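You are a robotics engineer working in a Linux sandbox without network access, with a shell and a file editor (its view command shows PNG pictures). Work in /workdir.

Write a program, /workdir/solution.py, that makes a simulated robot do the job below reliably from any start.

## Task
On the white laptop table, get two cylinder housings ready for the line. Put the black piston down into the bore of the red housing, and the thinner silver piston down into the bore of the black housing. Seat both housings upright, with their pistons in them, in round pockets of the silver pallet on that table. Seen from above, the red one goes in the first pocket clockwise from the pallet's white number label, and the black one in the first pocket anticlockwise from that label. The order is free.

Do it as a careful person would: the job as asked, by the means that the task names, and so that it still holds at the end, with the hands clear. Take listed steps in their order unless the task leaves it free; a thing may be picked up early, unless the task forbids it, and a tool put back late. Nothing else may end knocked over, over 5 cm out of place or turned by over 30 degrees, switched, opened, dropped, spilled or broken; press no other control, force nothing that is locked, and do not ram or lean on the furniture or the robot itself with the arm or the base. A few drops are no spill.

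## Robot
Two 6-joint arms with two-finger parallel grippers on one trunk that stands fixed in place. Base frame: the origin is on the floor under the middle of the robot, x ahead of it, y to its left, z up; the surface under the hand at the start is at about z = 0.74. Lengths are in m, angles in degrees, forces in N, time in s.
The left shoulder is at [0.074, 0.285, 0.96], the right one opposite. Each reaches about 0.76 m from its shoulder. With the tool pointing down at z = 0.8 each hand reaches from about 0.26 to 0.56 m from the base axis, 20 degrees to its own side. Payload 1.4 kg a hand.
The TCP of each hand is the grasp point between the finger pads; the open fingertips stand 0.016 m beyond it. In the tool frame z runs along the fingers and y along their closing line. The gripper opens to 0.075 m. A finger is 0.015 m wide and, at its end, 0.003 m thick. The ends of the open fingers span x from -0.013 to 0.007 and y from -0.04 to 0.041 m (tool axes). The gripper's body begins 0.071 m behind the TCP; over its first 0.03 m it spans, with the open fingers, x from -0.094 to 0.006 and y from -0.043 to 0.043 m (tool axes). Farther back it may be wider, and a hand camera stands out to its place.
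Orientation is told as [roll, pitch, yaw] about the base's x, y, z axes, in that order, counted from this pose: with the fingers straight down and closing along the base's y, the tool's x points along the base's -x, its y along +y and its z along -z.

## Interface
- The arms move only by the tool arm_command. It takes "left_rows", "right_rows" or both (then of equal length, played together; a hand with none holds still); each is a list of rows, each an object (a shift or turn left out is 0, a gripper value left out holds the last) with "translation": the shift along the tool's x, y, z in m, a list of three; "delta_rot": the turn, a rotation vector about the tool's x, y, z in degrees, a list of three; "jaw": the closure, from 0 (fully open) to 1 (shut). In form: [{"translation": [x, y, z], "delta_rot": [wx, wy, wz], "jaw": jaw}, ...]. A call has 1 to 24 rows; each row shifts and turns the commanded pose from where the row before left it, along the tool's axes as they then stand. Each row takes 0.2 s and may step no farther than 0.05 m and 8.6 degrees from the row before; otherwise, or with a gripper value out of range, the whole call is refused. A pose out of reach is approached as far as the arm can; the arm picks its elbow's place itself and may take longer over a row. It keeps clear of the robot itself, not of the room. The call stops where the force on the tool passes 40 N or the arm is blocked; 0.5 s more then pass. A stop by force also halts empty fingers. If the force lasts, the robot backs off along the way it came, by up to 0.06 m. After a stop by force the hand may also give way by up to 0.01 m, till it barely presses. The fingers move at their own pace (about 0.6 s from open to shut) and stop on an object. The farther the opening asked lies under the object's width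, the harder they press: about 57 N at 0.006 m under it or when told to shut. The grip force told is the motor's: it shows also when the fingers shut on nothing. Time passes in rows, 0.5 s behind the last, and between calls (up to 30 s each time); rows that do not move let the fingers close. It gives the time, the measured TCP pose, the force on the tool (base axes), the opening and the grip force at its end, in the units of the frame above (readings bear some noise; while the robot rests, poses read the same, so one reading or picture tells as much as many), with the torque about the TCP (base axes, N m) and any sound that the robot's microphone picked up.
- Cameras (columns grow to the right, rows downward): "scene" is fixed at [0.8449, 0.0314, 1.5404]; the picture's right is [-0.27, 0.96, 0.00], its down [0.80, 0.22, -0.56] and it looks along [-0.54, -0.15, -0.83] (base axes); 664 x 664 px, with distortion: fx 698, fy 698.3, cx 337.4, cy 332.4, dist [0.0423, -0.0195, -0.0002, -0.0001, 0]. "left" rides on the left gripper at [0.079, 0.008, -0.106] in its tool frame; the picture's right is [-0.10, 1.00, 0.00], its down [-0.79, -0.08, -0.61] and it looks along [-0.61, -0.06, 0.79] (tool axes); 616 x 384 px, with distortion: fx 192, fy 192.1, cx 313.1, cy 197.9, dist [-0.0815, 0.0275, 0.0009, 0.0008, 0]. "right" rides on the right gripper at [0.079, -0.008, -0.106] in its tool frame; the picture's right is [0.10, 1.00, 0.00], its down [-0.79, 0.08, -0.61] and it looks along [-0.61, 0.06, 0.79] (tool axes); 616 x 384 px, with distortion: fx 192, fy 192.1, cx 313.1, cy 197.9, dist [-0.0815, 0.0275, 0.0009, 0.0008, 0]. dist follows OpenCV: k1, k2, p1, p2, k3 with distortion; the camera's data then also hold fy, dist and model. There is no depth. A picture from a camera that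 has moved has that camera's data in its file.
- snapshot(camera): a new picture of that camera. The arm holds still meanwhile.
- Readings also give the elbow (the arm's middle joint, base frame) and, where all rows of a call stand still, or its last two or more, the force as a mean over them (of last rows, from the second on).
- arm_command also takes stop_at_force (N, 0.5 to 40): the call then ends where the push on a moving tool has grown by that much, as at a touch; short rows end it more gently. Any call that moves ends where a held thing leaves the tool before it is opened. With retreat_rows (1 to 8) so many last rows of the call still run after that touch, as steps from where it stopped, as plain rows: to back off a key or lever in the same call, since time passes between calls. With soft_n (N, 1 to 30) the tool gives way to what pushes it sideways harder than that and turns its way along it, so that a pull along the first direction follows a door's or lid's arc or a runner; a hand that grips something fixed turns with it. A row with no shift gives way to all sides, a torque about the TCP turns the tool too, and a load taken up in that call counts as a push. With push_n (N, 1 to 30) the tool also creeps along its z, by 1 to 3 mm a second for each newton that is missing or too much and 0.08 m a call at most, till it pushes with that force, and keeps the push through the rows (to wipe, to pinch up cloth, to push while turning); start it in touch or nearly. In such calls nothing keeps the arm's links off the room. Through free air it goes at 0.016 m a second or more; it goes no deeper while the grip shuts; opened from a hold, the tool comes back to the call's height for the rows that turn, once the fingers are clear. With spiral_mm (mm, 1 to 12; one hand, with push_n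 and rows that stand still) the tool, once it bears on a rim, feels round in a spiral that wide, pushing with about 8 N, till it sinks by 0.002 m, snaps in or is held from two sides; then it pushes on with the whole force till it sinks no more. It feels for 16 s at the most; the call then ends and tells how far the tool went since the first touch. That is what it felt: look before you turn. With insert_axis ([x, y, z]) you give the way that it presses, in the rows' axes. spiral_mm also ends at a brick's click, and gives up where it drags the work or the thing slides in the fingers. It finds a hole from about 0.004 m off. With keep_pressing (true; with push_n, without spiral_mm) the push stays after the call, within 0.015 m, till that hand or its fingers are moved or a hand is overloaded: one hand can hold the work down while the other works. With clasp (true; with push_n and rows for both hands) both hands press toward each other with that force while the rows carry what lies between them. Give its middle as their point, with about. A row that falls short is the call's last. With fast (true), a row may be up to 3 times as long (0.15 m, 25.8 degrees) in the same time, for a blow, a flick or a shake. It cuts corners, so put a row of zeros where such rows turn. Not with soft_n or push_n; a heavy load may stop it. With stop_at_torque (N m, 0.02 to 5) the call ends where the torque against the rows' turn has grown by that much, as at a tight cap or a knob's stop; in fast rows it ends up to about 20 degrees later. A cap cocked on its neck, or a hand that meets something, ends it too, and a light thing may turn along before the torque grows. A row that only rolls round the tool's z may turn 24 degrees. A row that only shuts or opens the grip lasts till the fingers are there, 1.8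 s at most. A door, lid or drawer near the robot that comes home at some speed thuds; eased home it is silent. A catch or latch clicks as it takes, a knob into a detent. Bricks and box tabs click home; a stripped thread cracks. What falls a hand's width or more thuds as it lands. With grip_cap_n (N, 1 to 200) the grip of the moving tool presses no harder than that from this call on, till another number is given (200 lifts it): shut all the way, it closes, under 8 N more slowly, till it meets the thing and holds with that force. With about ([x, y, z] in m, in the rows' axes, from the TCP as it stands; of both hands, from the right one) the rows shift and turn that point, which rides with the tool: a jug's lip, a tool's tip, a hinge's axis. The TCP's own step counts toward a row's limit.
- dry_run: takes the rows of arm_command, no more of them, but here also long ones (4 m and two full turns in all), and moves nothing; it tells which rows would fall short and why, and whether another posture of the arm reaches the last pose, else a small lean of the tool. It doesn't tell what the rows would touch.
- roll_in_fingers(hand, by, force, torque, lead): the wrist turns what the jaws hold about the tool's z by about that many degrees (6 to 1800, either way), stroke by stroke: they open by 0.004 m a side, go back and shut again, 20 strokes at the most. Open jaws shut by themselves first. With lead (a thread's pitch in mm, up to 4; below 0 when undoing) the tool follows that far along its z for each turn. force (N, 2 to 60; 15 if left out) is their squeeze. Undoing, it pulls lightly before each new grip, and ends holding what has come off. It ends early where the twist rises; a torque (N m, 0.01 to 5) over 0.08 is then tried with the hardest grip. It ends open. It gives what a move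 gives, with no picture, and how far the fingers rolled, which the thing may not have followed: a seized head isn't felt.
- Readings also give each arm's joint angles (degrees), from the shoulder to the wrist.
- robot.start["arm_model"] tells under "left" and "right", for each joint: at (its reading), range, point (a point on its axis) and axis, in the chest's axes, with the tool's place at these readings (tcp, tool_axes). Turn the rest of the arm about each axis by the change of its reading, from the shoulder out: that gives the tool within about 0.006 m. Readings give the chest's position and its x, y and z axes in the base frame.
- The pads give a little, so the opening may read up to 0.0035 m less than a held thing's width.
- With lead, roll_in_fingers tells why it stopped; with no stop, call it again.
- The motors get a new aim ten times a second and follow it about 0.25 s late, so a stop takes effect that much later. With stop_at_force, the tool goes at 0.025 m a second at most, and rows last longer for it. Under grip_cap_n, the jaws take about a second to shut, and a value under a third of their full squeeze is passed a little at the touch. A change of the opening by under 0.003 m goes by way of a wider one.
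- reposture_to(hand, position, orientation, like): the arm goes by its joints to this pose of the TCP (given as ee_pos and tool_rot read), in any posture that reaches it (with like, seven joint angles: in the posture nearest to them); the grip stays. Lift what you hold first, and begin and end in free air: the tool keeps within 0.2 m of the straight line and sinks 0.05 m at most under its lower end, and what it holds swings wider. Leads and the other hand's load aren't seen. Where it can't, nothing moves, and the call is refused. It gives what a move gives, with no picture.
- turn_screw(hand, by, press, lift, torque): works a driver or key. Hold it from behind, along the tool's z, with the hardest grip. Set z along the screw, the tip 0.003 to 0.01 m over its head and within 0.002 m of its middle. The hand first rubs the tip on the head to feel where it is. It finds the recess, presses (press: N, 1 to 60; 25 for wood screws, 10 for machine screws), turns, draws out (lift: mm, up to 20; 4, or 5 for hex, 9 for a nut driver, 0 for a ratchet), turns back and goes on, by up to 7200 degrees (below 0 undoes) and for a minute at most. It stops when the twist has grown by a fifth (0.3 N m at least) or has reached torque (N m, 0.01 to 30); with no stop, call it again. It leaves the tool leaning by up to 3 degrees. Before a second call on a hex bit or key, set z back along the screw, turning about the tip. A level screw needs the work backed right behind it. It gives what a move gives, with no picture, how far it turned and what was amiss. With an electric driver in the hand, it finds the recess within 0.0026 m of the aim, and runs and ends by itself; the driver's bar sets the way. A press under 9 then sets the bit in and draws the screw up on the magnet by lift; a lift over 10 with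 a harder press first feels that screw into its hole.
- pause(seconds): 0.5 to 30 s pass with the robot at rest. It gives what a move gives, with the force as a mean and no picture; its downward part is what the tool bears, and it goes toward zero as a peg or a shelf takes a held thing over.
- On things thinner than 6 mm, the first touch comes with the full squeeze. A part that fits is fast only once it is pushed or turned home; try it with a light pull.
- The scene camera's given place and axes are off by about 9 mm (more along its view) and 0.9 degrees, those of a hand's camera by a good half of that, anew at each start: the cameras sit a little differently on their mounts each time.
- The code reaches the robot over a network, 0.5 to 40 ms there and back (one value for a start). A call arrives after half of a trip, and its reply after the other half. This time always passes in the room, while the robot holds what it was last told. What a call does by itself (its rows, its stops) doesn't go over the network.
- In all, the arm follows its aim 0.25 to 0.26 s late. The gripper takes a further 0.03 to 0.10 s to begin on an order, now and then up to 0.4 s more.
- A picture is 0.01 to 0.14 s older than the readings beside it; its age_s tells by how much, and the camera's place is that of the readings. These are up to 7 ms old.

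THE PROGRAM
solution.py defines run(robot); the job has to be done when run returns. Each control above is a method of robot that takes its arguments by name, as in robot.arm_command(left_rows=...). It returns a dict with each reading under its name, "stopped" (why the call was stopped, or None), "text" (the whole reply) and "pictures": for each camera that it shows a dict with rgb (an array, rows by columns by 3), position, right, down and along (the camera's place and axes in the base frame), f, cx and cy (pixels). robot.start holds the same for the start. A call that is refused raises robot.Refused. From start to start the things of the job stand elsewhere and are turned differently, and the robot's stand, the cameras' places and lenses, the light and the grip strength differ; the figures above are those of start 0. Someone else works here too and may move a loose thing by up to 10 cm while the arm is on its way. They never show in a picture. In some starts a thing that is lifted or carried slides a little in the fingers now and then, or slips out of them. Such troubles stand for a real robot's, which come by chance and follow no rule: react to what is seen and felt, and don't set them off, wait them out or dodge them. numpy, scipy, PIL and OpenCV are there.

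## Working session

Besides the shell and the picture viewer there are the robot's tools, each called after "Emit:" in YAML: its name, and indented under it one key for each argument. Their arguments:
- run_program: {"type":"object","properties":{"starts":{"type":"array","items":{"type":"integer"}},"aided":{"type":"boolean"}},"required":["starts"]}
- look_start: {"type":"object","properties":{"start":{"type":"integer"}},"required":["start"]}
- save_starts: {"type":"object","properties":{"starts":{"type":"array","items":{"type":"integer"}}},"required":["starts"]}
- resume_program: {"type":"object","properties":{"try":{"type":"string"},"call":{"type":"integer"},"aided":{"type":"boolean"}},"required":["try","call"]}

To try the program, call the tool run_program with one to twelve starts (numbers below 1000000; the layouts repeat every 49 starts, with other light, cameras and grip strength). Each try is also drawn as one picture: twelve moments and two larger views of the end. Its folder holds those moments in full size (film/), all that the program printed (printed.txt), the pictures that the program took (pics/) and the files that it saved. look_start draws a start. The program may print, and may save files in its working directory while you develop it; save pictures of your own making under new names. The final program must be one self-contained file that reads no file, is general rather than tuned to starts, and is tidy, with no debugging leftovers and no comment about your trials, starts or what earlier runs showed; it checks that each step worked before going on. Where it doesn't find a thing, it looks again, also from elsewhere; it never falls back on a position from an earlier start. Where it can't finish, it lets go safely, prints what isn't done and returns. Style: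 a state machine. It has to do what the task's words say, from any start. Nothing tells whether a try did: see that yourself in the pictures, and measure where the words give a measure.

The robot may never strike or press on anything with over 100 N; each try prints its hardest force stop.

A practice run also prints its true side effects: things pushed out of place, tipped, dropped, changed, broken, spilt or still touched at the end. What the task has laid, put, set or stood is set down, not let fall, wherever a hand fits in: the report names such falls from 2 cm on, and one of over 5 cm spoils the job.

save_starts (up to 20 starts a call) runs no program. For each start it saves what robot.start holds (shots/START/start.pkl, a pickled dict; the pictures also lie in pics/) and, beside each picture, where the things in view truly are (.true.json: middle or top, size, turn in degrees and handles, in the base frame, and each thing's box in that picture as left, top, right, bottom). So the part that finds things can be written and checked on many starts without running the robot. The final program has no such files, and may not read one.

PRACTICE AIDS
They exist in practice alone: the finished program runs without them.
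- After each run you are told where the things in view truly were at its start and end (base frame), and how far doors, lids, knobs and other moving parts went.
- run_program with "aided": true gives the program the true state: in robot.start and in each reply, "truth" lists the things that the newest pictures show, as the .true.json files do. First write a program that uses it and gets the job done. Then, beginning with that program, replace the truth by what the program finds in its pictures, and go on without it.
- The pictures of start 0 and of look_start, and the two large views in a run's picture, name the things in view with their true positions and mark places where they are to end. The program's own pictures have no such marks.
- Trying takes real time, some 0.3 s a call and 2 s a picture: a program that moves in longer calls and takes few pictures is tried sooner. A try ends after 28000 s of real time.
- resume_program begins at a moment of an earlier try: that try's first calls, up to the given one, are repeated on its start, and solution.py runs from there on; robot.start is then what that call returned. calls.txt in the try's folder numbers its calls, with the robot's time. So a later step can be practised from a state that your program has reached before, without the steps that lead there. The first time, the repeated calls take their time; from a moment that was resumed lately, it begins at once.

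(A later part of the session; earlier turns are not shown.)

```bash
cd /workdir/dev; awk '$1+0>=186 && $1+0<=216' ../runs/046_start289/log.txt | head -0; grep -n "align\|land \|slide\|release\|inspect" ../runs/046_start289/log.txt | head -40; cat dbg.py
```

```text
91: 101.2 c63 align black housing r w39.0 q[52. 60. 48. 54.  1.  2.] cpu17
102: 106.3 c68 land black housing r w39.0 q[52. 60. 51. 50.  0.  2.] cpu18
103:    slide cost 2.1 tilt 8 off [-9.1 -0.4 12.3] droop [ 0.1 -0.2 -0.1 -0.   0.  -0.2]
105: 108.0 c69 slide black housing r w39.0 q[52. 60. 53. 47.  0.  2.] cpu18
109: 113.2 c72 release black housing r w39.0 q[52. 54. 67. 32. -0.  1.] cpu18
110: 116.1 c75 inspect black housing r w56.0 q[52. 51. 64. 38.  0.  1.] cpu18
141: 138.8 c95 align red housing r w38.9 q[40. 48. 68. 41.  0.  2.] cpu20
152: 145.5 c101 land red housing r w38.9 q[40. 51. 68. 40. -0.  2.] cpu21
153:    slide cost 0.3 tilt 8 off [-9.6 -0.1 12.2] droop [ 0.1 -0.   0.2 -0.2  0.   0. ]
155: 147.2 c102 slide red housing r w38.9 q[40. 52. 70. 37. -0.  2.] cpu21
158: 151.1 c104 release red housing r w38.9 q[40. 47. 82. 21. -1.  2.] cpu21
159: 154.0 c107 inspect red housing r w55.5 q[40. 44. 79. 27. -1.  2.] cpu21
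191: 187.0 c128 align silver piston r w7.3 q[52. 50. 60. 43.  1.  3.] cpu24
204: 189.5 c132 land silver piston r w7.3 q[52. 53. 60. 42.  0.  2.] cpu25
205:    slide cost 0.5 tilt 12 off [-7.1  0.1  9.2] droop [ 0.2 -0.1  0.3 -0.3  0.1  0.1]
207: 191.1 c133 slide silver piston r w7.3 q[52. 55. 59. 42.  0.  2.] cpu25
210: 194.6 c135 release silver piston r w7.3 q[52. 49. 75. 24.  0.  2.] cpu25
211: 197.3 c138 inspect silver piston r w12.3 q[52. 46. 73. 29.  0.  2.] cpu25
286: 273.8 c180 align black piston r w7.6 q[40. 49. 63. 46.  0.  2.] cpu37
299: 282.4 c187 land black piston r w7.6 q[40. 50. 67. 41.  0.  2.] cpu38
300:    slide cost 0.0 tilt 20 off [-8.7  0.2  7.7] droop [ 0.2 -0.1  0.4 -0.3  0.1 -0. ]
302: 284.1 c188 slide black piston r w7.6 q[40. 50. 69. 38.  0.  2.] cpu38
305: 288.4 c190 release black piston r w7.6 q[40. 41. 91. 11.  0.  2.] cpu38
306: 291.1 c193 inspect black piston r w12.5 q[40. 38. 89. 17.  0.  2.] cpu38
505: 498.7 c278 inspect black housing l w24.0 q[-40.  -5. 145.  10. -13. 104.] cpu107
# ---- debugging tail
import pickle, time
np.set_printoptions(precision=1, suppress=True, linewidth=200)
LOG, TEXT, CUR = [], open('log.txt', 'w'), dict(t=0, truth=None, job=None, state='')
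def say(*a): print(*a, file=TEXT, flush=True)
import builtins
def print(*a, **k):
    builtins.print(*a, **k)
    if 'file' not in k: builtins.print('    PRINT', *a, file=TEXT, flush=True)
def truth_of(p):
    ts = CUR['truth'] or []
    get = lambda n: [t for t in ts if t['name'].startswith(n)]
    c = get({'black housing': 'small-bore housing', 'black piston': 'large piston', 'silver piston': 'small piston'}.get(str(p), 'large-bore housing'))
    k = get('fourth pocket' if p in (RED_HOUSING, BLACK_PISTON) else 'second pocket')
    if not c or not k: return ''
    t = min(c, key=lambda t: length(np.subtract(t['centre'], k[0]['top'])))
    return f"TRUE {(np.subtract(t['centre'], k[0]['top']) / MM).round()} t{t['tilt']}"
def keep(view, kind, **more):
    J = CUR['job']
    LOG.append(dict(k='look', n=sum(e['k'] == 'look' for e in LOG), kind=kind, state=CUR['state'], part=str(J.part), rgb=view.rgb.astype(np.uint8), t=CUR['t'],
                    view={k: x for k, x in vars(view).items() if k not in ('rgb', 'light', 'smoothed')}, parts={str(p): x for p, x in J.world.parts.items()},
                    laptop=J.world.laptop.angle, pallet=J.world.pallet, cell=J.world.cell, hold=J.hold, truth=CUR['truth'], placed=[str(p) for p in J.world.placed], **more))
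    say('    look', LOG[-1]['n'], kind)
class Spy:
    def __init__(s, robot): s.r = robot; s.start = robot.start; s.Refused = robot.Refused; s.calls = 0
    def __getattr__(s, name):
        def call(**k):
            r = getattr(s.r, name)(**k); s.calls += 1
            CUR['t'] = r.get('time_s', CUR['t']); CUR['truth'] = r.get('truth', CUR['truth']); CUR['reply'] = r
            if name == 'reposture_to' and CUR['state'] != 'survey': say('    anchored', r['stopped'])
            if name == 'arm_command':
                side = 'left' if 'left_rows' in k else 'right'
                LOG.append(dict(k='cmd', call=s.calls, state=CUR['state'], rows=len(k[side + '_rows']), t=CUR['t'], f=r[side + '_contact_force'], pos=r[side + '_ee_pos'], w=r[side + '_width']))
                if r['stopped'] or 'out of reach' in r['text'] or 'sound' in r['text']: say('    STOP/SOUND', r['stopped'], [l for l in r['text'].split('\n') if 'reach' in l or 'sound' in l], r[side + '_contact_force'])
            return r
        return call
def wrap(cls, name, after=None, before=None):
    f = getattr(cls, name)
    def g(self, *a, **k):
        b = before and before(self, *a, **k)
        r = f(self, *a, **k)
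        if after: after(r, b, self, *a, **k)
        return r
    g.__name__ = name; setattr(cls, name, g)
wrap(Arm, 'look', lambda v, b, A: keep(v, A.side, read=A.read, width=A.width, mount=A.mount, offsets=A.offsets, tool=A.tool, doubt=A.doubt.copy(), shoulder=A.shoulder))
wrap(Job, 'scene_view', lambda v, b, J: keep(v, 'scene'))
def state_before(J, name):
    if name == 'land': say(f'    finger height {finger_height(J.hold)/MM:.1f}')
    CUR['state'] = name; say(f"{CUR['t']:6.1f} c{J.robot.calls} {name} {J.part} {J.arm.side[0]} w{J.arm.width/MM:.1f} q{(J.arm.read/DEG).round()} cpu{time.process_time():.0f}")
    if name == 'approach':
        T = J.grasp.tool(J.part, J.world.parts[J.part]); ax = J.world.parts[J.part][:3, 2]
        say(f'    grasp cost {J.grasp.cost:.1f} lean {lean_of(ax@T[:3,:3])/DEG:.0f} skew {np.arcsin(ax@T[:3,1])/DEG:.0f} far {(J.grasp.stops[0]-J.grasp.stops[2])[:3,3]/MM} at {J.world.parts[J.part][:3,3]/MM} tilt {tilt_of(J.world.parts[J.part])/DEG:.0f}')
    if name == 'grip': say('    grasp error (tool)', (J.arm.tool[:3, 3] - J.grasp.tool(J.part, J.world.parts[J.part])[:3, 3]) @ J.arm.tool[:3, :3] / MM)
    if name == 'land': say(f'    slide cost {J.step.cost:.1f} tilt {J.step.tilt/DEG:.0f} off', off(J), 'droop', J.arm.droop / DEG)
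def off(J):
    u = heading(J.step.plane); return np.array([u, np.cross(Z, u), Z]) @ ((J.arm.tool @ J.hold)[:3, 3] - J.planner.entry(J.part)) / MM
for n in 'survey choose calibrate find_pallet search examine approach grip lift carry align land slide release inspect put_aside tip_lid sight_lid swing_lid recover give_up finish'.split():
    wrap(Job, n, before=functools.partial(state_before, name=n))
wrap(Job, 'press', lambda r, b, J, *a: say('    pressed to', off(J), CUR['reply'][J.arm.side + '_contact_force']))
def travelled(r, b, A, postures, pace, frozen=(), in_air=True):
    e = length((tool_pose(A.base, postures[-1]) - A.tool)[:3, 3]) / MM
    LOG.append(dict(k='travel', state=CUR['state'], in_air=in_air, short=e, res=postures[-1] - A.joints, q=A.read, droop=A.droop))
    if in_air and e > 8: say(f'    short by {e:.0f}', (postures[-1] - A.joints) / DEG)
wrap(Arm, 'travel', travelled)
wrap(Arm, 'nudge', None, lambda A, *a: say('    before nudge', off(CUR['job'])))
wrap(Arm, 'find_mount', lambda r, b, A, v: say('    mount', r, A.mount[:3, 3] / MM))
wrap(Arm, 'correct', lambda r, b, A, v, fit, truth, known, noise: say(f'    correct sup {fit.support:.2f} ev {fit.evidence:.0f} dev', (twist_between(fit.pose, truth) * np.r_[[1e3] * 3, [57.3] * 3])[known], 'offs', A.offsets * np.r_[[57.3] * 6, 1e3, 1e3]))
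wrap(Observer, 'pallet', lambda r, b, O, *a: say('    pallet', r, 'moved', (twist_between(b, O.world.pallet) * np.r_[[1e3] * 3, [57.3] * 3])[[0, 1, 5]]), lambda O, *a: O.world.pallet)
wrap(Observer, 'part', lambda r, b, O, v, p, *a, **k: say('    part', r, 'moved', (O.world.parts[p][:3, 3] - b[:3, 3]) / MM, f'tilt {tilt_of(O.world.parts[p])/DEG:.0f}'), lambda O, v, p, *a, **k: O.world.parts[p])
wrap(Observer, 'hold', lambda r, b, O, v, p, h: say('    hold', r[:3, 3] / MM, f'lean {lean_of(r[:3,2])/DEG:.1f} change', (r[:3, 3] - h[:3, 3]) / MM, f'{(lean_of(r[:3,2])-lean_of(h[:3,2]))/DEG:.1f}', 'KEPT' if r is h else '', f'est {((O.arm.tool@r@frame(.5*p.height*Z))[:3,3]-O.world.seat(O.world.housing_for.get(p,p))[:3,3])/MM} t{tilt_of(O.arm.tool@r)/DEG:.0f}' if CUR['state'] == 'align' else '', truth_of(p) if CUR['state'] == 'align' else ''))
wrap(Observer, 'seating', lambda r, b, O, v, p: say(f'    seating {r[0]:.2f}', truth_of(p)))
wrap(Observer, 'housing', lambda r, b, O, v, p, *a: say('    housing', r, (O.world.parts[p][:3, 3] - O.world.seat(p)[:3, 3]) / MM, f'tilt {tilt_of(O.world.parts[p])/DEG:.1f}'))
wrap(Observer, 'piston_seated', lambda r, b, O, v, p: say('    piston', r, CUR['shift'], truth_of(p)))
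def spy_fn(name, after):
    f = globals()[name]
    def g(*a, **k):
        r = f(*a, **k); after(r, *a, **k); return r
    globals()[name] = g
spy_fn('best_shift', lambda r, v, sh, g, s: isinstance(sh, RodEnd) and CUR.update(shift=((r[0][:3, 3] - g[:3, 3]) / MM, round(float(r[1]), 1))))
spy_fn('fit_part', lambda r, v, p, g, *a, **k: CUR['state'] not in ('survey', 'search') and say(f'      fit {p} x{len(g)}', r and f'merit {r.merit:.2f} sup {r.support:.2f} seen {r.seen:.2f} ev {r.evidence:.0f} z {r.pose[2,3]/MM:.1f} tilt {tilt_of(r.pose)/DEG:.1f}'))
spy_fn('search_part', lambda r, v, p, c, h, fl, *a: r and r.merit > .5 and say(f'      search {p} floor {fl:.3f} merit {r.merit:.2f} sup {r.support:.2f}', r.pose[:3, 3] / MM, round(tilt_of(r.pose) / DEG)))
wrap(Observer, 'laptop', lambda r, b, O, v: say('    laptop moved', (twist_between(b, O.world.cell) * np.r_[[1e3] * 3, [57.3] * 3])[[0, 1, 5]]), lambda O, v: O.world.cell)
spy_fn('discover', lambda r, v, W, p, *a: say('    discover', p, r, r and W.parts[p][:3, 3] / MM, r and round(tilt_of(W.parts[p]) / DEG)))
spy_fn('search_pallet', lambda r, *a: say(f'    search_pallet {r.support:.2f}', r.pose[:3, 3] / MM, round(bearing(r.pose[:3, 0]) / DEG)))
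def true_lid():
    return [(t['name'], t.get('now'), t.get('centre'), t.get('yaw')) for t in CUR['truth'] or [] if t['name'].startswith('laptop') and 'key' not in t['name']]
wrap(Observer, 'lid', lambda r, b, O, v: say('    lid', r, round(O.world.laptop.angle / DEG, 1), 'cell moved', (twist_between(b, O.world.cell) * np.r_[[1e3] * 3, [57.3] * 3])[[0, 1, 5]], true_lid()[:1]), lambda O, v: O.world.cell)
wrap(Stroke, 'angle', lambda r, b, S, c, t: say(f'    stroke angle {r/DEG:.1f}', CUR['reply'][CUR['job'].arm.side + '_contact_force'], 'off', (carry(inverse(c @ Laptop(r).lid) @ t, S.on_tool) - S.on_lid) / MM))
def run(robot):
    J = CUR['job'] = Job(Spy(robot))
    try: J.run()
    except Exception:
        import traceback; say(traceback.format_exc()); raise
    finally: pickle.dump(LOG, open('log.pkl', 'wb'))
```

```bash
cd /workdir/dev; sed -n 191,250p ../runs/046_start289/log.txt | cut -c1-190; echo ...; sed -n 313,375p ../runs/046_start289/log.txt | cut -c1-170
```

```text
 187.0 c128 align silver piston r w7.3 q[52. 50. 60. 43.  1.  3.] cpu24
    look 26 right
    hold [13.   0.1 27.6] lean 37.5 change [ 0.  -0.1 -0. ] -1.1  est [-2.7 -1.5 67.3] t11 TRUE [-3. -4. 67.] t14
    correct sup 0.61 ev 93 dev [-0.7 -0.4  0.3] offs [ 0.3  0.1  0.2 -0.7 -0.4 -2.   2.9 14.7]
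    pallet True moved [-2.5 -0.1 -0.3]
    housing True [ 0.3 -0.5  0. ] tilt 0.2
    look 27 right
    hold [12.9  0.1 27.5] lean 36.8 change [-0.   0.  -0.1] -0.7  est [-2.9 -4.3 45.3] t11 TRUE [-4. -5. 47.] t14
    correct sup 0.59 ev 91 dev [0.7 0.1 0. ] offs [ 0.3 -0.   0.3 -0.8 -0.4 -2.   3.  14.7]
    pallet True moved [-0.1  0.3 -0.1]
    housing True [ 0.2 -0.7  0. ] tilt 0.2
    before nudge [-7.1  0.1  9.2]
    finger height 13.3
 189.5 c132 land silver piston r w7.3 q[52. 53. 60. 42.  0.  2.] cpu25
    slide cost 0.5 tilt 12 off [-7.1  0.1  9.2] droop [ 0.2 -0.1  0.3 -0.3  0.1  0.1]
    pressed to [-4.8 -0.1 -0.8] [-5.1, -7.2, -0.7]
 191.1 c133 slide silver piston r w7.3 q[52. 55. 59. 42.  0.  2.] cpu25
    pressed to [ 3.7 -0.2 -8.7] [-4.3, -6.1, 0.1]
    pressed to [  0.8  -0.3 -12.2] [4.9, 5.4, -1.0]
 194.6 c135 release silver piston r w7.3 q[52. 49. 75. 24.  0.  2.] cpu25
 197.3 c138 inspect silver piston r w12.3 q[52. 46. 73. 29.  0.  2.] cpu25
    look 28 right
    correct sup 0.56 ev 82 dev [-0.   0.1 -0.1] offs [ 0.3 -0.   0.3 -0.9 -0.4 -2.   3.2 14.7]
    pallet True moved [ 0.5 -1.7 -0.2]
      fit black housing x7 merit 0.71 sup 0.56 seen 1.00 ev 30 z 777.0 tilt 1.4
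    seating 0.44 TRUE [ 0.  0. 12.] t0
    housing True [-0.9 -1.4 -0.1] tilt 0.2
    piston False (array([ 0., -1.,  9.]), 12.8) TRUE [ 2.  2. 21.] t18
    look 29 right
    correct sup 0.66 ev 95 dev [ 0.8 -0.4 -0.1] offs [ 0.  -0.   0.2 -0.5 -0.4 -2.4  1.2 15.9]
    pallet True moved [0.6 1.6 0.4]
      fit black housing x7 merit 0.66 sup 0.53 seen 1.00 ev 30 z 776.2 tilt 1.6
    seating 0.79 TRUE [ 0.  0. 12.] t0
    housing True [-0.6 -1.4 -0.3] tilt 0.2
    piston False (array([0.5, 0.5, 7. ]), 12.5) TRUE [ 2.  2. 21.] t18
    look 30 right
    correct sup 0.66 ev 96 dev [0.2 0.2 0.1] offs [ 0.2  0.1  0.1 -1.  -0.7 -2.1  2.4 15. ]
    pallet True moved [ 1.4 -0.1 -0.1]
      fit black housing x7 merit 0.64 sup 0.46 seen 1.00 ev 22 z 777.9 tilt 2.1
    seating 0.45 TRUE [ 0.  0. 12.] t0
    housing True [ 0.1 -1.2 -0. ] tilt 0.1
    piston False (array([1. , 0.5, 6. ]), 8.9) TRUE [ 2.  2. 21.] t18
    look 31 right
    correct sup 0.66 ev 137 dev [-0.7 -0.6 -0.1] offs [ 0.1  0.2  0.2 -0.9 -0.3 -2.4  1.5 15.6]
    pallet True moved [-1.  -0.4  0.1]
      fit black housing x7 merit 0.72 sup 0.59 seen 1.00 ev 34 z 776.9 tilt 1.3
    seating 0.62 TRUE [ 0.  0. 12.] t0
    housing True [-1.3 -1.1 -0.1] tilt 0.2
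    piston False (array([-0.5,  1. ,  8. ]), 12.3) TRUE [ 2.  2. 21.] t18
    PRINT the silver piston is not seated
 209.7 c146 search silver piston r w12.3 q[56. 52. 58. 45. 17. 33.] cpu28
    look 32 right
      search silver piston floor 0.781 merit 0.51 sup 0.27 [366.2 128.6 790.3] 101
    discover silver piston False False False
 209.7 c147 search silver piston r w12.3 q[56. 52. 58. 45. 17. 33.] cpu30
    look 33 right
      search silver piston floor 0.740 merit 0.53 sup 0.30 [537.7 113.2 740.3] 1
      search silver piston floor 0.781 merit 0.57 sup 0.18 [385.9  75.9 782.5] 1
    discover silver piston True [410.2 157.1 810.4] 100
 214.7 c149 choose silver piston r w12.3 q[54. 45. 64. 47.  1.  4.] cpu33
...
    piston True (array([ 1.,  1., -3.]), 11.8) TRUE [-2. -1. 15.] t0
 292.9 c195 choose black piston r w12.5 q[42. 45. 69. 42.  1.  3.] cpu39
 304.0 c197 examine silver piston l w75.4 q[ 30. -25.  95.  70.  -0.  -0.] cpu41
    look 44 left
    correct sup 0.58 ev 96 dev [ 1.3 -1.  -0.4] offs [ 1.5 -0.6  1.  -1.4  1.7 -4.1 -4.8 11.5]
    pallet True moved [-4.4 -5.1  0.1]
      fit bright piston x1 merit 0.97 sup 0.48 seen 1.00 ev 14 z 812.2 tilt 105.7
      fit bright piston x1 merit 0.67 sup 0.38 seen 1.00 ev 9 z 800.2 tilt 0.8
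      fit bright piston x132 merit 0.98 sup 0.50 seen 1.00 ev 15 z 812.2 tilt 105.9
    part True moved [-7.2 -3.7  1.9] tilt 106
    laptop moved [0. 0. 0.]
 310.4 c200 choose silver piston l w75.4 q[-40.  29.  92.  58. -36. -84.] cpu43
 310.4 c200 approach silver piston l w75.4 q[-40.  29.  92.  58. -36. -84.] cpu57
    grasp cost 7.0 lean 62 skew -2 far [-52.  -46.8  42.1] at [404.7 153.2 812.3] tilt 106
    look 45 left
    correct sup 0.74 ev 164 dev [-1.3 -0.  -1.2] offs [ 1.   0.2  0.8 -1.5  0.6 -4.8 -3.8 14.9]
    pallet True moved [ 2.6  3.  -0.4]
      fit bright piston x1 merit 0.65 sup 0.51 seen 1.00 ev 18 z 809.5 tilt 112.8
      fit bright piston x1 merit 1.00 sup 0.50 seen 1.00 ev 13 z 795.8 tilt 4.5
      fit bright piston x132 merit 1.06 sup 0.51 seen 1.00 ev 14 z 800.6 tilt 4.0
    part True moved [ -6.8  -8.7 -10.3] tilt 0
 339.7 c205 choose silver piston l w24.0 q[-62.  44.  90.  67. -40.  64.] cpu58
 339.7 c205 approach silver piston l w24.0 q[-62.  44.  90.  67. -40.  64.] cpu59
    grasp cost 0.0 lean 35 skew 0 far [ 0.  0. 60.] at [398.  144.5 802. ] tilt 0
    look 46 left
    correct sup 0.70 ev 157 dev [ 4.3 -0.5  0.4] offs [ 1.2 -0.  -0.4  0.1  1.4 -4.4 -6.2 14.8]
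    pallet True moved [-1.3  1.2  0.7]
      fit bright piston x1 merit 0.38 sup 0.22 seen 1.00 ev 1 z 798.8 tilt 3.9
      fit bright piston x1 merit 0.41 sup 0.24 seen 1.00 ev 2 z 798.6 tilt 3.9
      fit bright piston x132 merit 0.82 sup 0.39 seen 1.00 ev 11 z 802.9 tilt 57.3
    part True moved [-22.6  13.9   6.7] tilt 57
 350.1 c210 choose silver piston l w24.0 q[-28.   6. 123.  17.  -1.   5.] cpu60
 350.1 c210 approach silver piston l w24.0 q[-28.   6. 123.  17.  -1.   5.] cpu61
    grasp cost 0.3 lean 50 skew 0 far [ 2.8 13.5 58.4] at [375.4 158.3 808.7] tilt 57
    look 47 left
    correct sup 0.74 ev 166 dev [-0.7  0.2 -0.1] offs [ 1.6 -0.4  0.7 -0.9  1.  -3.9 -5.8 11.5]
    pallet True moved [-3.7  1.1 -0.3]
      fit bright piston x1 merit 0.45 sup 0.26 seen 1.00 ev 3 z 811.4 tilt 54.0
      fit bright piston x1 merit 0.54 sup 0.35 seen 1.00 ev 6 z 801.8 tilt 3.3
      fit bright piston x132 merit 0.99 sup 0.51 seen 1.00 ev 12 z 801.7 tilt 16.8
    part True moved [16.5 -3.7 -4.4] tilt 17
 356.2 c214 choose silver piston l w24.0 q[-17.  39.  76.  71.  12.   1.] cpu62
 356.2 c214 approach silver piston l w24.0 q[-17.  39.  76.  71.  12.   1.] cpu62
    grasp cost 0.1 lean 35 skew 0 far [ 1.1 17.3 57.5] at [391.9 154.6 804.3] tilt 17
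    look 48 left
    correct sup 0.74 ev 135 dev [ 5.  -0.7  0.5] offs [ 1.2  0.  -0.5  0.2  1.5 -4.6 -6.2 15.3]
    pallet True moved [ 2.8 -2.6  0.3]
      fit bright piston x1 merit 0.76 sup 0.41 seen 1.00 ev 10 z 801.4 tilt 15.2
      fit bright piston x1 merit 0.41 sup 0.20 seen 1.00 ev -0 z 800.7 tilt 2.8
      fit bright piston x132 merit 0.77 sup 0.41 seen 1.00 ev 10 z 800.6 tilt 15.1
    part True moved [-10.8   0.4  -0.2] tilt 15
    look 49 left
    correct sup 0.72 ev 147 dev [ 0.7 -0.1 -0.1] offs [ 1.2 -0.  -0.5  0.1  1.5 -4.6 -6.1 15.2]
    pallet True moved [ 0.1 -1.1 -0.1]
      fit bright piston x1 merit 0.42 sup 0.29 seen 1.00 ev 4 z 800.9 tilt 14.9
    part False moved [ 0.2 -1.   0. ] tilt 15
 366.9 c222 examine silver piston l w24.0 q[-18.  -1. 133.  11.   4. -16.] cpu64
    look 50 left
    correct sup 0.75 ev 180 dev [0.8 0.2 0.1] offs [ 1.5 -0.4  0.4 -0.3  1.1 -4.  -6.1 12.1]
    pallet True moved [-2.1  2.8 -0.4]
      fit bright piston x1 merit 0.98 sup 0.49 seen 1.00 ev 11 z 801.8 tilt 15.6
      fit bright piston x1 merit 0.64 sup 0.36 seen 1.00 ev 7 z 802.5 tilt 2.5
      fit bright piston x132 merit 0.99 sup 0.50 seen 1.00 ev 12 z 801.3 tilt 15.4
```

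```bash
cd /workdir/dev; sed -n 1,135p src/60_plan.py
```

```text
# ---------------------------------------------------------------- planning
# A hold is the pose of a held part in the tool frame. The pads keep the part's axis in their plane, so a
# hold has one angle, its lean: how far the fingers lean from the vertical when the part is upright.

OPENING = {"housing": 56 * MM, "piston": 24 * MM}
RELEASE = {"housing": 56 * MM, "piston": 12 * MM}                   # wider, fingers in a bore would grip it from inside
FINGERTIP_Z = 16 * MM
FAR, NEAR, AT_PART = range(3)                                       # the stops on the way to a grasp
STAND_OFFS = np.array([60, 28, 0]) * MM

# Spheres (x, y, z, radius in mm) that fill a finger, with y counted outward from its pad, and the hand.
FINGER_SPHERES = np.array(
    [(x, size, z, size) for xs, z, size in (((-1, 5), 14.5, 1.7), ((-7, -1, 4.5), 8, 2.3), ((-16, -6, 4), 0, 2.8),
                                            ((-25, -11, 3), -11, 4), ((-35, -16, 2), -24, 5.5), ((-49, -24, 0), -39, 8),
                                            ((-84, -62, -32, -2), -57, 11)) for x in xs]) * MM
HAND_SPHERES = np.array(
    [(x, y, -77, 11) for x in (-83, -63, -43, -23, -3) for y in (-33, -11, 11, 33) if abs(y) > 20 or abs(x + 43) > 30]
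    + [(x, y, z, 3) for x in (-91, 4) for y in (-40, 40) for z in (-73, -84)]
    + [(-44, 0, z, 31) for z in (-105, -130)] + [(-80, 0, -96, 17)] + [(x, 0, -124, 7) for x in range(0, 75, 15)]) * MM
CAMERA_SPHERE = np.array([0, 0, -18, 19]) * MM

# A part goes into its hole tilted: it lands short of the hole and slides toward its low edge till that edge
# finds the far wall. Each step gives its foot's place ahead of and above the pocket's floor or the bore's mouth,
# and the share of the tilt. From the landing on they aim beyond what the part can reach, so the soft arm presses.
SLIDES = {"housing": np.array([(-7, 14, 1), (-7, 1, 1), (0, -1, 1), (7, -2, 1), (3, -5, 0)]) * [MM, MM, 1],
          "piston": np.array([(-6, 10, 1), (-6, -3, 1), (1, -6, 1), (4, -10, 1), (0.5, -10, 0.35)]) * [MM, MM, 1]}
SLIDE_TILTS = {"housing": {8: 0, -8: 8}, "piston": {20: 0, 12: 0.3, 28: 0.3, -14: 7}}         # degrees: cost
SKEWS = {"housing": np.radians([0, 8]), "piston": np.radians([0, 8, 16, 25, 35, 45])}
CLEAR_OF_DISC = np.radians([-80, 125])                              # at other leans the pads meet a piston's disc first
DETOUR_COST = 6.0
# The ranges of a bent grasp: the tool's azimuth, lean and roll; where the pads meet the part, across and from their
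# tips; the slant of the first draw back; and the shift and the turn of the second.
BENT_GRASP = np.r_[np.radians([(-200, 200), (0, 75), (-200, 200)]), np.array([(-7, 3), (3, 6)]) * MM,
                   np.radians([(-80, 80)]), np.array([(-70, 70), (-70, 70), (0, 70)]) * MM, np.radians([(-25, 25)] * 3)]
HARD_GRASP, RISKY_GRASP, HOPELESS_GRASP = 6.0, 12.0, 60.0           # costs
# The open fingers straddle the top of the laptop's lid. The far pad draws it forward and the near fingertip pushes
# it back: for each way, the point of the tool and the point of the lid that touch.
LID_TOUCHES = {-1: np.array([(0, 37.5, -14), (0, 245, 7)]) * MM, 1: np.array([(0, -37.5, 16), (0, 228, -5)]) * MM}
LID_PLAY = 4 * DEG                                                  # how far short of the lid the fingers come and go


def skew_cost(part, skew):
    return (skew / (12 * DEG if part.kind == "piston" else 9 * DEG)) ** 2


def lean_of(axes_in_tool):
    return np.arctan2(-axes_in_tool[..., 0], -axes_in_tool[..., 2])


def hold_with(origin, lean):
    return frame(origin, tool_axes(0, lean, 0).T)


def squared_up(part, hold):
    """The hold as the closed pads make it: centred between them, with the part's axis in their plane."""
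    turned = hold_with(np.zeros(3), lean_of(hold[:3, 2]))
    return shifted(turned, carry(hold, part.grip_point) * [1, 0, 1] - carry(turned, part.grip_point))


def finger_height(hold):
    """How far the fingertips stay above the foot of a held part."""
    return carry(inverse(hold), Fingers.corners)[:, 2].min()


def load_spheres(part, hold):
    """Spheres that fill a held part, in the tool frame."""
    size = 4 * MM
    around = (part.radius - size) * heading(np.arange(8) * 45 * DEG)
    levels = (size,) if part.kind == "piston" else (size, part.height - size)
    points = np.vstack([around + z * Z for z in levels])
    return np.c_[carry(hold, points), np.full(len(points), size)]


@dataclass
class Grasp:
    cost: float
    stops: np.ndarray           # poses of the tool on the way in, counted from the part's grip point

    @property
    def axes(self):
        return self.stops[..., AT_PART, :3, :3]

    def tool(self, part, pose, stop=AT_PART):
        return shifted(self.stops[..., stop, :, :], carry(pose, part.grip_point))


@dataclass
class Slide:
    cost: float
    spin: float                 # bearing of the hand
    plane: float                # bearing of the plane in which the arm bends
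    tilt: float

    def tool(self, hold, target, step):
        ahead, up, share = step
        origin = target + np.asarray(np.sign(self.tilt) * ahead)[..., None] * heading(self.plane) + up * Z
        axes = turns(Z, self.plane) @ turns(Y, share * self.tilt) @ turns(Z, self.spin - self.plane)
        return frame(origin, axes) @ inverse(hold)

    def progress(self, foot, target):
        """How far a part's foot is ahead of and above the target."""
        return np.sign(self.tilt) * (foot - target) @ heading(self.plane), (foot - target)[2]


@dataclass
class SetDown:
    cost: float
    pose: np.ndarray            # of the part as it touches the table


@dataclass
class Stroke:
    axes: np.ndarray            # of the tool in the cell's frame, while the lid is upright
    on_tool: np.ndarray
    on_lid: np.ndarray

    def tool(self, cell, angle, clear=0.0):
        """The tool's pose for an angle of the lid, with which it turns a little; `clear` draws it back."""
        axes = turns(X, 0.3 * (angle - 90 * DEG)) @ self.axes
        touch = carry(Laptop(angle).lid, self.on_lid)
        return cell @ frame(touch - np.einsum("...ij,...j", axes, self.on_tool + clear * Z), axes)

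    def angle(self, cell, tool):
        """The angle of the lid if the finger bears on it."""
        touch = carry(inverse(cell) @ tool, self.on_tool) - Laptop.hinge
        return bearing(touch[1:]) - bearing(self.on_lid[1:])


class Planner:
    """Chooses poses and ways for one arm that keep clear of all that the world holds."""

    def __init__(self, arm, world):
        self.arm, self.world = arm, world

    def strain(self, postures, opening, margins, without=(), load=np.zeros((0, 4)), near_lid=False):
```

```bash
cd /workdir/dev; grep -n "def best_shift" -A22 src/20_edges.py; sed -n 135,290p src/60_plan.py; cat viz.py | head -60
```

```text
179:def best_shift(view, shape, guess, shifts):
180-    """The guess moved by that one of the shifts at which its outline meets the most edges."""
181-    image = view.smoothed(tuple(shape.channel))
182-    edges = shape.outline(carry(inverse(guess), view.eye))
183-    points, _, normals = in_picture(view, edges, guess)
184-    pixels = view.project(points + shifts[:, None])
185-    steps = sample(image, pixels + normals) - sample(image, pixels - normals)
186-    steps = np.where(edges[:, 9] == 0, 0.5 * np.abs(steps), steps * edges[:, 9])
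187-    scores = np.sum((np.tanh(steps / (3 * shape.faint)) - CHANCE) * view.shows(pixels), 1)
188-    return shifted(guess, shifts[scores.argmax()]), scores.max()
    def strain(self, postures, opening, margins, without=(), load=np.zeros((0, 4)), near_lid=False):
        """Cost of postures for coming near things and joint limits; infinite where they touch or are out of reach.

        `margins` are the gaps wished for at the fingers with their load, and at the rest of the arm.
        """
        costs = joint_strain(postures - self.arm.offsets[:6])
        for stop in self.arm.stopped_at:
            costs += 4 * np.nan_to_num(np.exp(-0.5 * (length(postures - stop) / (8 * DEG)) ** 2))
        valid = np.isfinite(costs)
        links = link_frames(self.arm.base, postures[valid])
        fingers = [(FINGER_SPHERES + [0, opening / 2, 0, 0]) * [1, side, 1, 1] for side in (-1, 1)]
        camera = np.r_[carry(self.arm.mount, CAMERA_SPHERE[:3]), CAMERA_SPHERE[3]]
        forearm = [(x, 0, FOREARM[2], 0.048) for x in np.linspace(0, FOREARM[0], 5)]
        wrist = [(0, 0, 0, 0.046)] + [(WRIST_LINK, 0, z, 0.036) for z in (0, 0.03, 0.058)]
        groups = [(links[-1], np.vstack([*fingers, load]), margins[0]),
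                  (links[-1], np.vstack([HAND_SPHERES, camera]), margins[1]),
                  (links[2], np.array(forearm), margins[1]), (links[3], np.array(wrist), margins[1])]
        zones = [self.world.station_zone()] + [self.world.lid_zone()] * (not near_lid)
        solids = [TABLE, *self.world.obstacles(without), *zones]
        lack = np.zeros((len(solids), valid.sum()))
        for (origins, axes), spheres, wished in groups:
            middle = spheres[:, :3].mean(0)
            size = (length(spheres[:, :3] - middle) + spheres[:, 3]).max()
            for solid, worst in zip(solids, lack):
                near = solid.distance(origins + axes @ middle) < size + wished
                gaps = solid.distance(origins[near, None] + spheres[:, :3] @ axes[near].swapaxes(1, 2)) - spheres[:, 3]
                worst[near] = np.maximum(worst[near], 1 - gaps.min(1) / wished)
        costs[valid] += np.sum(3 * lack ** 2 + 30 * (lack - 0.7).clip(0) + 1000 * (lack - 1).clip(0), 0)
        return costs

    def close_strain(self, tools, opening, most=25, **options):
        """The strain of tool poses for work close to things, with a preference for a straight wrist."""
        postures = solve_joints(self.arm.base, tools)
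        costs = self.strain(postures, opening, (8 * MM, 20 * MM), **options)
        costs += np.nan_to_num(0.5 * postures[..., WRIST_YAW] ** 2 + 0.15 * postures[..., ROLL] ** 2)
        return np.where(costs < most, costs, np.inf)

    def way(self, goal, margin, load):
        """Postures from here to a goal, or None. Where the direct way is narrow, the arm is lifted at the shoulder."""
        start, best = self.arm.joints, None
        strain = functools.partial(self.strain, opening=self.arm.width, margins=(margin, margin + 10 * MM), load=load)
        at_start, at_goal = strain(np.array([start, goal]))
        least = 1.2 * max(50, at_start, np.nan_to_num(at_goal, posinf=0))
        for lift in np.outer([0, 20, 40, 60], np.eye(6)[SHOULDER]) * DEG:
            corners = [start, start - lift, goal - lift, goal] if lift.any() else [start, goal]
            postures, worst = self.way_through(corners, strain)
            if worst < least:
                best, least = postures, worst - 3
            if least < 8:
                break
        return best

    def way_through(self, corners, strain):
        """The straight way in joint angles through postures, raised or drawn in where need be; and its worst strain."""
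        arm = self.arm
        stretches = [arm.rows_to(start, end, 0.55) for start, end in zip(corners, corners[1:])]
        line = np.vstack([corners[0], *stretches, corners[-1]])
        rises = np.array([0, 10, 20, 32, 46, 62, 80, 100, 125, 155, 190, 230]) * MM
        pulls = np.array([0, 20, 45, 80, 125]) * MM
        shifts = rises[:, None, None] * Z - pulls[:, None] * heading(line[:, SWING])[:, None, None]
        tools = shifted(tool_pose(arm.base, line)[:, None, None], shifts)
        postures = solve_joints(arm.base, tools)
        postures[:, 0, 0] = line
        costs = strain(postures)
        costs[[0, -1], 0, 0] = 0
        nodes, edges = np.arange(costs.size).reshape(costs.shape), []
        for step in itertools.product((0, 1), (-1, 0, 1), (-1, 0, 1)):
            here, there = (tuple(slice(max(sign * d, 0), n + min(sign * d, 0)) for d, n in zip(step, costs.shape))
                           for sign in (-1, 1))
            distance = length(tools[there][..., :3, 3] - tools[here][..., :3, 3]) + 0.01
            weight = distance * (1 + costs[here] + costs[there])
            edges.append(np.stack([weight, nodes[here], nodes[there]]).reshape(3, -1))
        weights, starts, ends = np.hstack(edges)[:, np.isfinite(np.hstack(edges)[0])]
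        graph = sparse.csr_matrix((weights, (starts.astype(int), ends.astype(int))), (costs.size,) * 2)
        before, route = dijkstra(graph, indices=0, return_predecessors=True)[1], [nodes[-1, 0, 0]]
        while route[-1] > 0:
            route.append(before[route[-1]])
        if route[-1] < 0:
            return None, np.inf
        return list(postures.reshape(-1, 6)[route[-2::-1]]), costs.flat[route].max()

    def viewpoint(self, target, distance, lean, roll, side, margin, load):
        """A posture from which the hand's camera sees a place from about this distance, or None.

        `side` is how far the hand is wished to point aside from the line from the shoulder to the place.
        """
        arm = self.arm
        rolls = [0] if len(load) else span(60 * DEG, 30 * DEG)
        aside, leans, rolled, farther = grid(span(90 * DEG, 15 * DEG), np.arange(-20, 51, 5) * DEG, rolls,
                                             [1, 1.2, 1.5, 1.9]).T
        axes = tool_axes(bearing(target - arm.base) + aside, leans, roll + rolled)
        sights = (axes @ unit(np.array([-0.33, 0, 1]))) * distance * farther[:, None]
        postures = solve_joints(arm.base, frame(target - sights - axes @ arm.mount[:3, 3], axes))
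        costs = self.strain(postures, arm.width, (margin, margin), load=load)
        costs += (aside - side) ** 2 + 3 * (leans - lean) ** 2 + 3 * rolled ** 2 + 2 * (farther - 1)
        costs += 12 * screened(self.world.obstacles(), target - sights, target)
        return postures[costs.argmin()] if costs.min() < 16 else None

    def slide(self, part, hold):
        """The best way to slide a part that is held so into its place, or None."""
        target = self.entry(part)
        aside, tilts = grid(span(100 * DEG, 10 * DEG), list(SLIDE_TILTS[part.kind])).T
        spins = bearing(target - self.arm.base) + aside
        upright = solve_joints(self.arm.base, frame(target, turns(Z, spins)) @ inverse(hold), stretch=True)
        planes = np.nan_to_num(upright[:, SWING])
        slides, steps = Slide(0, spins, planes, tilts * DEG), SLIDES[part.kind]
        sunk = steps[-1] * [0, part.kind == "piston", 1]
        without = [part, self.world.housing_for.get(part)]
        costs = np.max([self.close_strain(slides.tool(hold, target, step), OPENING[part.kind], without=without)
                        for step in (steps[0] + [0, 0.02, 0], steps[0], steps[0] + [0.015, -0.009, 0], sunk)], 0)
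        lean = lean_of(hold[:3, 2]) - tilts * DEG
        costs += [SLIDE_TILTS[part.kind][tilt] for tilt in tilts] + 2 * (lean - 15 * DEG) ** 2 + 0.5 * aside ** 2
        costs += (min(lean_of(hold[:3, 2]) / DEG + 8, 0) / 6) ** 2      # the camera would look along the part's axis
        best = costs.argmin()
        return Slide(costs[best], spins[best], planes[best], tilts[best] * DEG) if np.isfinite(costs[best]) else None

    def entry(self, part):
        """The place from which the steps of a part's slide are counted."""
        seat = self.world.seat(part)[:3, 3]
        return seat if part.kind == "housing" else seat + (RED_HOUSING.height - BORE_FLOOR) * Z

    def free_spots(self, part):
        """A few places on the table, well within reach, where a part can be set down and taken again."""
        spots = carry(self.world.cell, grid(np.arange(0.06, 0.35, 0.02), np.arange(-0.06, 0.39, 0.02), [0.005]))
        gaps = np.min([solid.distance(spots) for solid in self.world.obstacles([part])], 0) - part.radius
        costs = 30 * (0.05 - gaps).clip(0) + 6 * np.abs(length((spots - self.arm.base)[:, :2]) - 0.41)
        chosen = []
        for spot in spots[np.argsort(costs)][np.sort(costs) < 1.5]:
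            if all(length(spot - other) > 0.07 for other in chosen):
                chosen.append(spot)
        return chosen[:4]

    def set_down(self, part, hold):
        """The best way to put a held part on the table: so that it comes to stand upright, or else on its side."""
        lying = part.lying_tilt
        options = [(tilt * DEG, (tilt / 20) ** 2) for tilt in range(-30, 31, 10)]
        options += [(-lying, DETOUR_COST), (lying, DETOUR_COST)]
        poses, costs = [], []
        for rank, spot in enumerate(self.free_spots(part)):
            for (tilt, cost), aside in itertools.product(options, span(150 * DEG, 30 * DEG)):
                axes = turn((bearing(spot - self.arm.base) + aside) * Z) @ turn(tilt * Y)
                poses.append(frame(part.resting(spot, axes[:, 2], TABLE_Z)[:3, 3], axes))
                costs.append(cost + 0.1 * rank + (abs(tilt) == lying) * abs(np.cos(aside)))
        if not poses:
            return None
        tools = np.array(poses) @ inverse(hold)
        costs += np.max([self.close_strain(shifted(tools, up * Z), OPENING[part.kind], without=[part])
                         for up in (0, 0.04)], 0)
        return SetDown(costs.min(), poses[costs.argmin()]) if np.isfinite(costs.min()) else None

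    def stroke(self, start, goal):
        """The best way to swing the laptop's lid from one angle to another, or None."""
        way = np.sign(goal - start)
        along, leans, sides = grid(np.arange(-330, -20, 20) * MM, np.arange(15, 46, 3) * DEG, [-1, 1]).T
        on_tool, on_lid = LID_TOUCHES[way]
        strokes = Stroke(tool_axes(-90 * DEG, leans, sides * 90 * DEG), on_tool + np.outer(sides - 1, on_tool * Y),
from lib import *
from common import montage,load,truth
import pickle
np.set_printoptions(precision=2,suppress=True,linewidth=200)
def show(view,items,size=300,pad=8,gain=None,box=None):
    U=[];W=[]
    for shape,pose in items:
        e=shape.outline(carry(inverse(pose),view.eye));P,uv,n=in_picture(view,e,pose)
        off,st=nearest_steps(view.light@shape.channel,uv,n,e[:,9],1.5)
        U.append(uv);W.append(np.where(view.shows(uv),st**2/(st**2+shape.faint**2)/(1+(off/.375)**2),-1))
    uv=np.vstack(U);w=np.concatenate(W)
    c=(uv.min(0)+uv.max(0))/2;h=(uv.max(0)-uv.min(0)).max()/2+pad
    if box: c,h=np.array(box[:2]),box[2]
    z=size/(2*h);lo=c-h
    im=cv2.warpAffine(view.rgb,np.float32([[z,0,-lo[0]*z],[0,z,-lo[1]*z]]),(size,size),flags=cv2.INTER_CUBIC).clip(0,255)
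    im=(255*(im/255)**.6 if gain is None else np.clip(150+(im/(np.median(im.reshape(-1,3),0)+1)-1)*150*gain,0,255)).astype(np.uint8)
    for a,k in zip(uv,w): cv2.circle(im,tuple(((a-lo)*z*8).clip(-1e5,1e5).astype(int)),8,(0,255,0) if k>.3 else (255,0,0) if k>=0 else (0,0,255),-1,cv2.LINE_AA,3)
    return im

def view_of(e):
    v=View.__new__(View);vars(v).update(e['view']);v.rgb=e['rgb'].astype(np.float32);v.light=(v.rgb/255)**GAMMA;v.smoothed=functools.cache(lambda c:cv2.GaussianBlur(v.rgb@np.float32(c),(0,0),.8));return v
def log(run): return pickle.load(open(f'/workdir/runs/{run}/log.pkl','rb'))
NAMED={str(p):p for p in PARTS}
def looks(run): return [e for e in log(run) if e['k']=='look']
def tr(e,name,k=0):
    t=[t for t in e['truth'] if t['name']==name]
    return t[k] if len(t)>k else None
def restore(e):
    A=Arm.__new__(Arm);A.side=e['kind']
    if 'read' in e: A.read=e['read'];A.width=e['width'];A.mount=e['mount'];A.offsets=e['offsets'].copy();A.doubt=e['doubt'].copy();A.shoulder=e['shoulder']
    W=World();W.cell=e['cell'];W.pallet=e['pallet'];W.laptop=Laptop(e.get('laptop',125*DEG));W.parts={NAMED[k]:v for k,v in e['parts'].items()};W.placed={NAMED[k] for k in e['placed']}
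    return A,W,view_of(e)
def true_part(e,part):
    ts=e['truth'] or []
    name={'black housing':'small-bore housing','black piston':'large piston','silver piston':'small piston'}.get(str(part),'large-bore housing')
    c=[t for t in ts if t['name']==name]
    if name=='large-bore housing':
        r=tr(e,'housing red')
        if r is None: return None if part==RED_HOUSING or len(c)!=1 else c[0]
        near=[t for t in c if length(np.subtract(t['centre'],r['top']))<.02]
        c=near if part==RED_HOUSING else [t for t in c if t not in near]
    return c[0] if c else None
```

```bash
cd /workdir/dev; sed -n 60,208p src/40_arm.py; grep -l "piston is not seated" ../runs/0[2-4]*/log.txt | tr '\n' ' '
```

```text
        try:
            reply = control(**arguments)
        except self.robot.Refused as refusal:
            raise Interrupted(str(refusal)) from refusal
        self.take(reply)
        if reply["stopped"] or "out of reach" in reply["text"]:
            self.aim = self.read
            self.stopped_at.append(self.joints)
            raise Interrupted(reply["stopped"] or "out of reach")

    def play(self, rows, **options):
        self.call(self.robot.arm_command, **{self.side + "_rows": rows}, **options)

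    def anchor(self):
        """Command the tool's present pose outright. Rows count from the commanded pose, which a stop leaves unknown."""
        aim = np.clip(self.read + self.droop, JOINT_LOW, JOINT_HIGH)
        pose = tool_pose(self.shoulder, aim)
        angles = Rotation.from_matrix(pose[:3, :3] @ TOOL_DOWN.T).as_euler("xyz", degrees=True)
        self.call(self.robot.reposture_to, hand=self.side, position=pose[:3, 3].tolist(), orientation=angles.tolist(),
                  like=self.told_joints)
        self.aim = aim

    def command(self, aims):
        """Play joint aims, one a row."""
        for first in range(0, len(aims), ROWS_A_CALL):
            batch = aims[first:first + ROWS_A_CALL]
            poses = [tool_pose(self.shoulder, aim) for aim in [self.aim, *batch]]
            steps = [inverse(before) @ after for before, after in zip(poses, poses[1:])]
            self.play([{"translation": step[:3, 3].tolist(), "delta_rot": (turn_of(step[:3, :3]) / DEG).tolist()}
                       for step in steps])
            self.aim = batch[-1]

    def rows_to(self, start, end, pace):
        """Joint aims on the straight line between two postures, in steps that a row may take."""
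        for count in itertools.count(1):
            aims = np.linspace(start, end, count + 1)
            origins, axes = link_frames(self.shoulder, aims)[-1]
            cosines = (np.sum(axes[1:] * axes[:-1], (1, 2)) - 1) / 2
            if length(np.diff(origins, axis=0)).max() <= pace * ROW_SHIFT and cosines.min() >= np.cos(pace * ROW_TURN):
                return list(aims[1:])

    def travel(self, postures, pace, frozen=(), in_air=True):
        """Go through true postures, aiming past each by what the joints' friction holds back.

        In free air, what is missing at the end tells how far the joints droop there.
        """
        aims, start = [self.aim], self.joints
        for before, posture in zip([start, *postures], postures):
            aim = posture - self.offsets[:6] + self.droop + STICTION * np.tanh((posture - before) / (0.15 * DEG))
            aim[list(frozen)] = (self.read + self.droop)[list(frozen)]
            aims += self.rows_to(aims[-1], aim, pace)
        self.command(aims[1:])
        if in_air:
            if length((tool_pose(self.base, postures[-1]) - self.tool)[:3, 3]) > MOST_SHORTFALL:
                self.stopped_at.append(self.joints)
                raise Interrupted("something holds the arm back")
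            moved = np.abs(postures[-1] - start) > 0.5 * DEG
            self.droop = (self.droop + 0.6 * moved * (postures[-1] - self.joints)).clip(-MOST_DROOP, MOST_DROOP)

    def move(self, tool, pace=0.3, in_air=True):
        """Take the tool to a pose nearby on a straight line."""
        start = self.tool
        shares = np.linspace(0, 1, int(length((tool - start)[:3, 3]) / 0.015) + 2)[1:]
        self.travel([self.posture(between(start, tool, share)) for share in shares], pace, in_air=in_air)

    def home_in(self, tool, tolerance):
        """Move to a pose nearby, and once or twice again if the tool comes to rest off it."""
        for _ in range(3):
            if length(tool[:3, 3] - self.tool[:3, 3]) > tolerance:
                self.move(tool, 0.25)

    def rise(self, height):
        self.move(shifted(self.tool, height * Z), in_air=False)

    def nudge(self, point, goal, direction):
        """Bring a point of the tool frame level with a goal along one direction, by shaking a single joint."""
        at_rest = self.read + self.droop
        for _ in range(4):
            place = carry(self.tool, point)
            error = (goal - place) @ direction
            if abs(error) < 0.4 * MM:
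                break
            joint = WRIST_YAW if abs(error) < 4 * MM else SWING
            step = error / (jacobian(self.base, self.joints, place)[:3, joint] @ direction)
            at_rest[joint] = self.read[joint] + self.droop[joint] + step
            swings = np.sign(step) * STICTION[joint] * np.array([3, -2.6, 2.3, -1.9, 1.6, -1.2, 0])
            self.command(list(at_rest + np.outer(swings, np.eye(6)[joint])))

    def set_opening(self, opening):
        """Ease the joints' strain, so that nothing jerks, then move the fingers and wait for them."""
        self.command(self.rows_to(self.aim, self.read + self.droop, 0.5))
        row = {"jaw": float(np.clip(1 - opening / FULL_OPEN, 0, 1))}
        for _ in range(5):
            before = self.width
            self.play([row], grip_cap_n=GRIP_FORCE)
            if abs(self.width - opening) < 1.5 * MM or abs(self.width - before) < 0.4 * MM:
                break

    def keep_calibration(self):
        self.usual_offsets, self.usual_doubt = self.offsets, self.doubt + np.diag([OFFSET_DRIFT] * 6 + [0, 0]) ** 2
        self.calibrated = True

    def look(self):
        picture = self.robot.snapshot(camera=self.side)["pictures"][self.side]
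        moved = length((self.read - self.last_seen_at) * [1, 1, 1, 1, 1, 0.5]) + 2 * DEG
        if self.calibrated:
            kept = np.exp(-0.5 * (moved / DRIFT_SPAN) ** 2)
            self.offsets = kept * self.offsets + (1 - kept) * self.usual_offsets
            self.doubt = kept ** 2 * self.doubt + (1 - kept ** 2) * self.usual_doubt
        else:
            self.doubt = self.doubt + np.diag([OFFSET_DRIFT * moved / DRIFT_SPAN] * 6 + [0, 0]) ** 2
        self.last_seen_at = self.read
        view = View(picture, self.tool @ self.mount)
        Fingers(self.width).hide(view, self.tool)
        return view

    def would_show(self, points, opening):
        """Whether points of the tool frame would be in the hand's picture, with the fingers at this opening."""
        view = View(self.robot.start["pictures"][self.side], self.mount)
        Fingers(opening).hide(view, frame())
        return view.shows(view.project(points), 12)

    def correct(self, view, fit, truth, known, noise):
        """Improve the offsets by a fit whose true pose is known in some components of its twist.

        The view is moved with the arm, and the fit's pose is returned as it then stands.
        """
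        seen = inverse(view.pose) @ fit.pose
        slopes = np.c_[jacobian(self.base, self.joints, fit.pose[:3, 3]), np.eye(6, 2)][known]
        spread = slopes @ self.doubt @ slopes.T + (fit.covariance + np.diag(noise) ** 2)[np.ix_(known, known)]
        gain = self.doubt @ slopes.T @ np.linalg.inv(spread)
        self.offsets = self.offsets + gain @ twist_between(fit.pose, truth)[known]
        self.doubt = self.doubt - gain @ slopes @ self.doubt
        view.pose = self.tool @ self.mount
        return view.pose @ seen

    def find_mount(self, view):
        """Place the camera on the hand from where it sees the open fingers; whether they were clear."""
        fingers, bare = Fingers(self.width), copy.copy(view)
        bare.pose, bare.hidden = self.mount, 0 * view.hidden
        shifts = grid(span(0.016, MM), span(0.016, MM), span(0.012, 3 * MM)) @ self.mount[:3, :3].T
        guess, _ = best_shift(bare, fingers, frame(), shifts)
        fit = fit_outline(bare, fingers, guess, [0.01] * 3 + [0.3 * DEG] * 3, reach=3)
        if fit.support < 0.55:
            return False
        self.mount = inverse(fit.pose) @ self.mount
        view.pose, view.hidden = self.tool @ self.mount, bare.hidden
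        fingers.hide(view, self.tool)
        return True
../runs/021_start47/log.txt ../runs/022_start25/log.txt ../runs/022_start27/log.txt ../runs/022_start28/log.txt ../runs/022_start32/log.txt ../runs/022_start34/log.txt ../runs/033_start189/log.txt ../runs/034_start202/log.txt ../runs/046_start289/log.txt 
```

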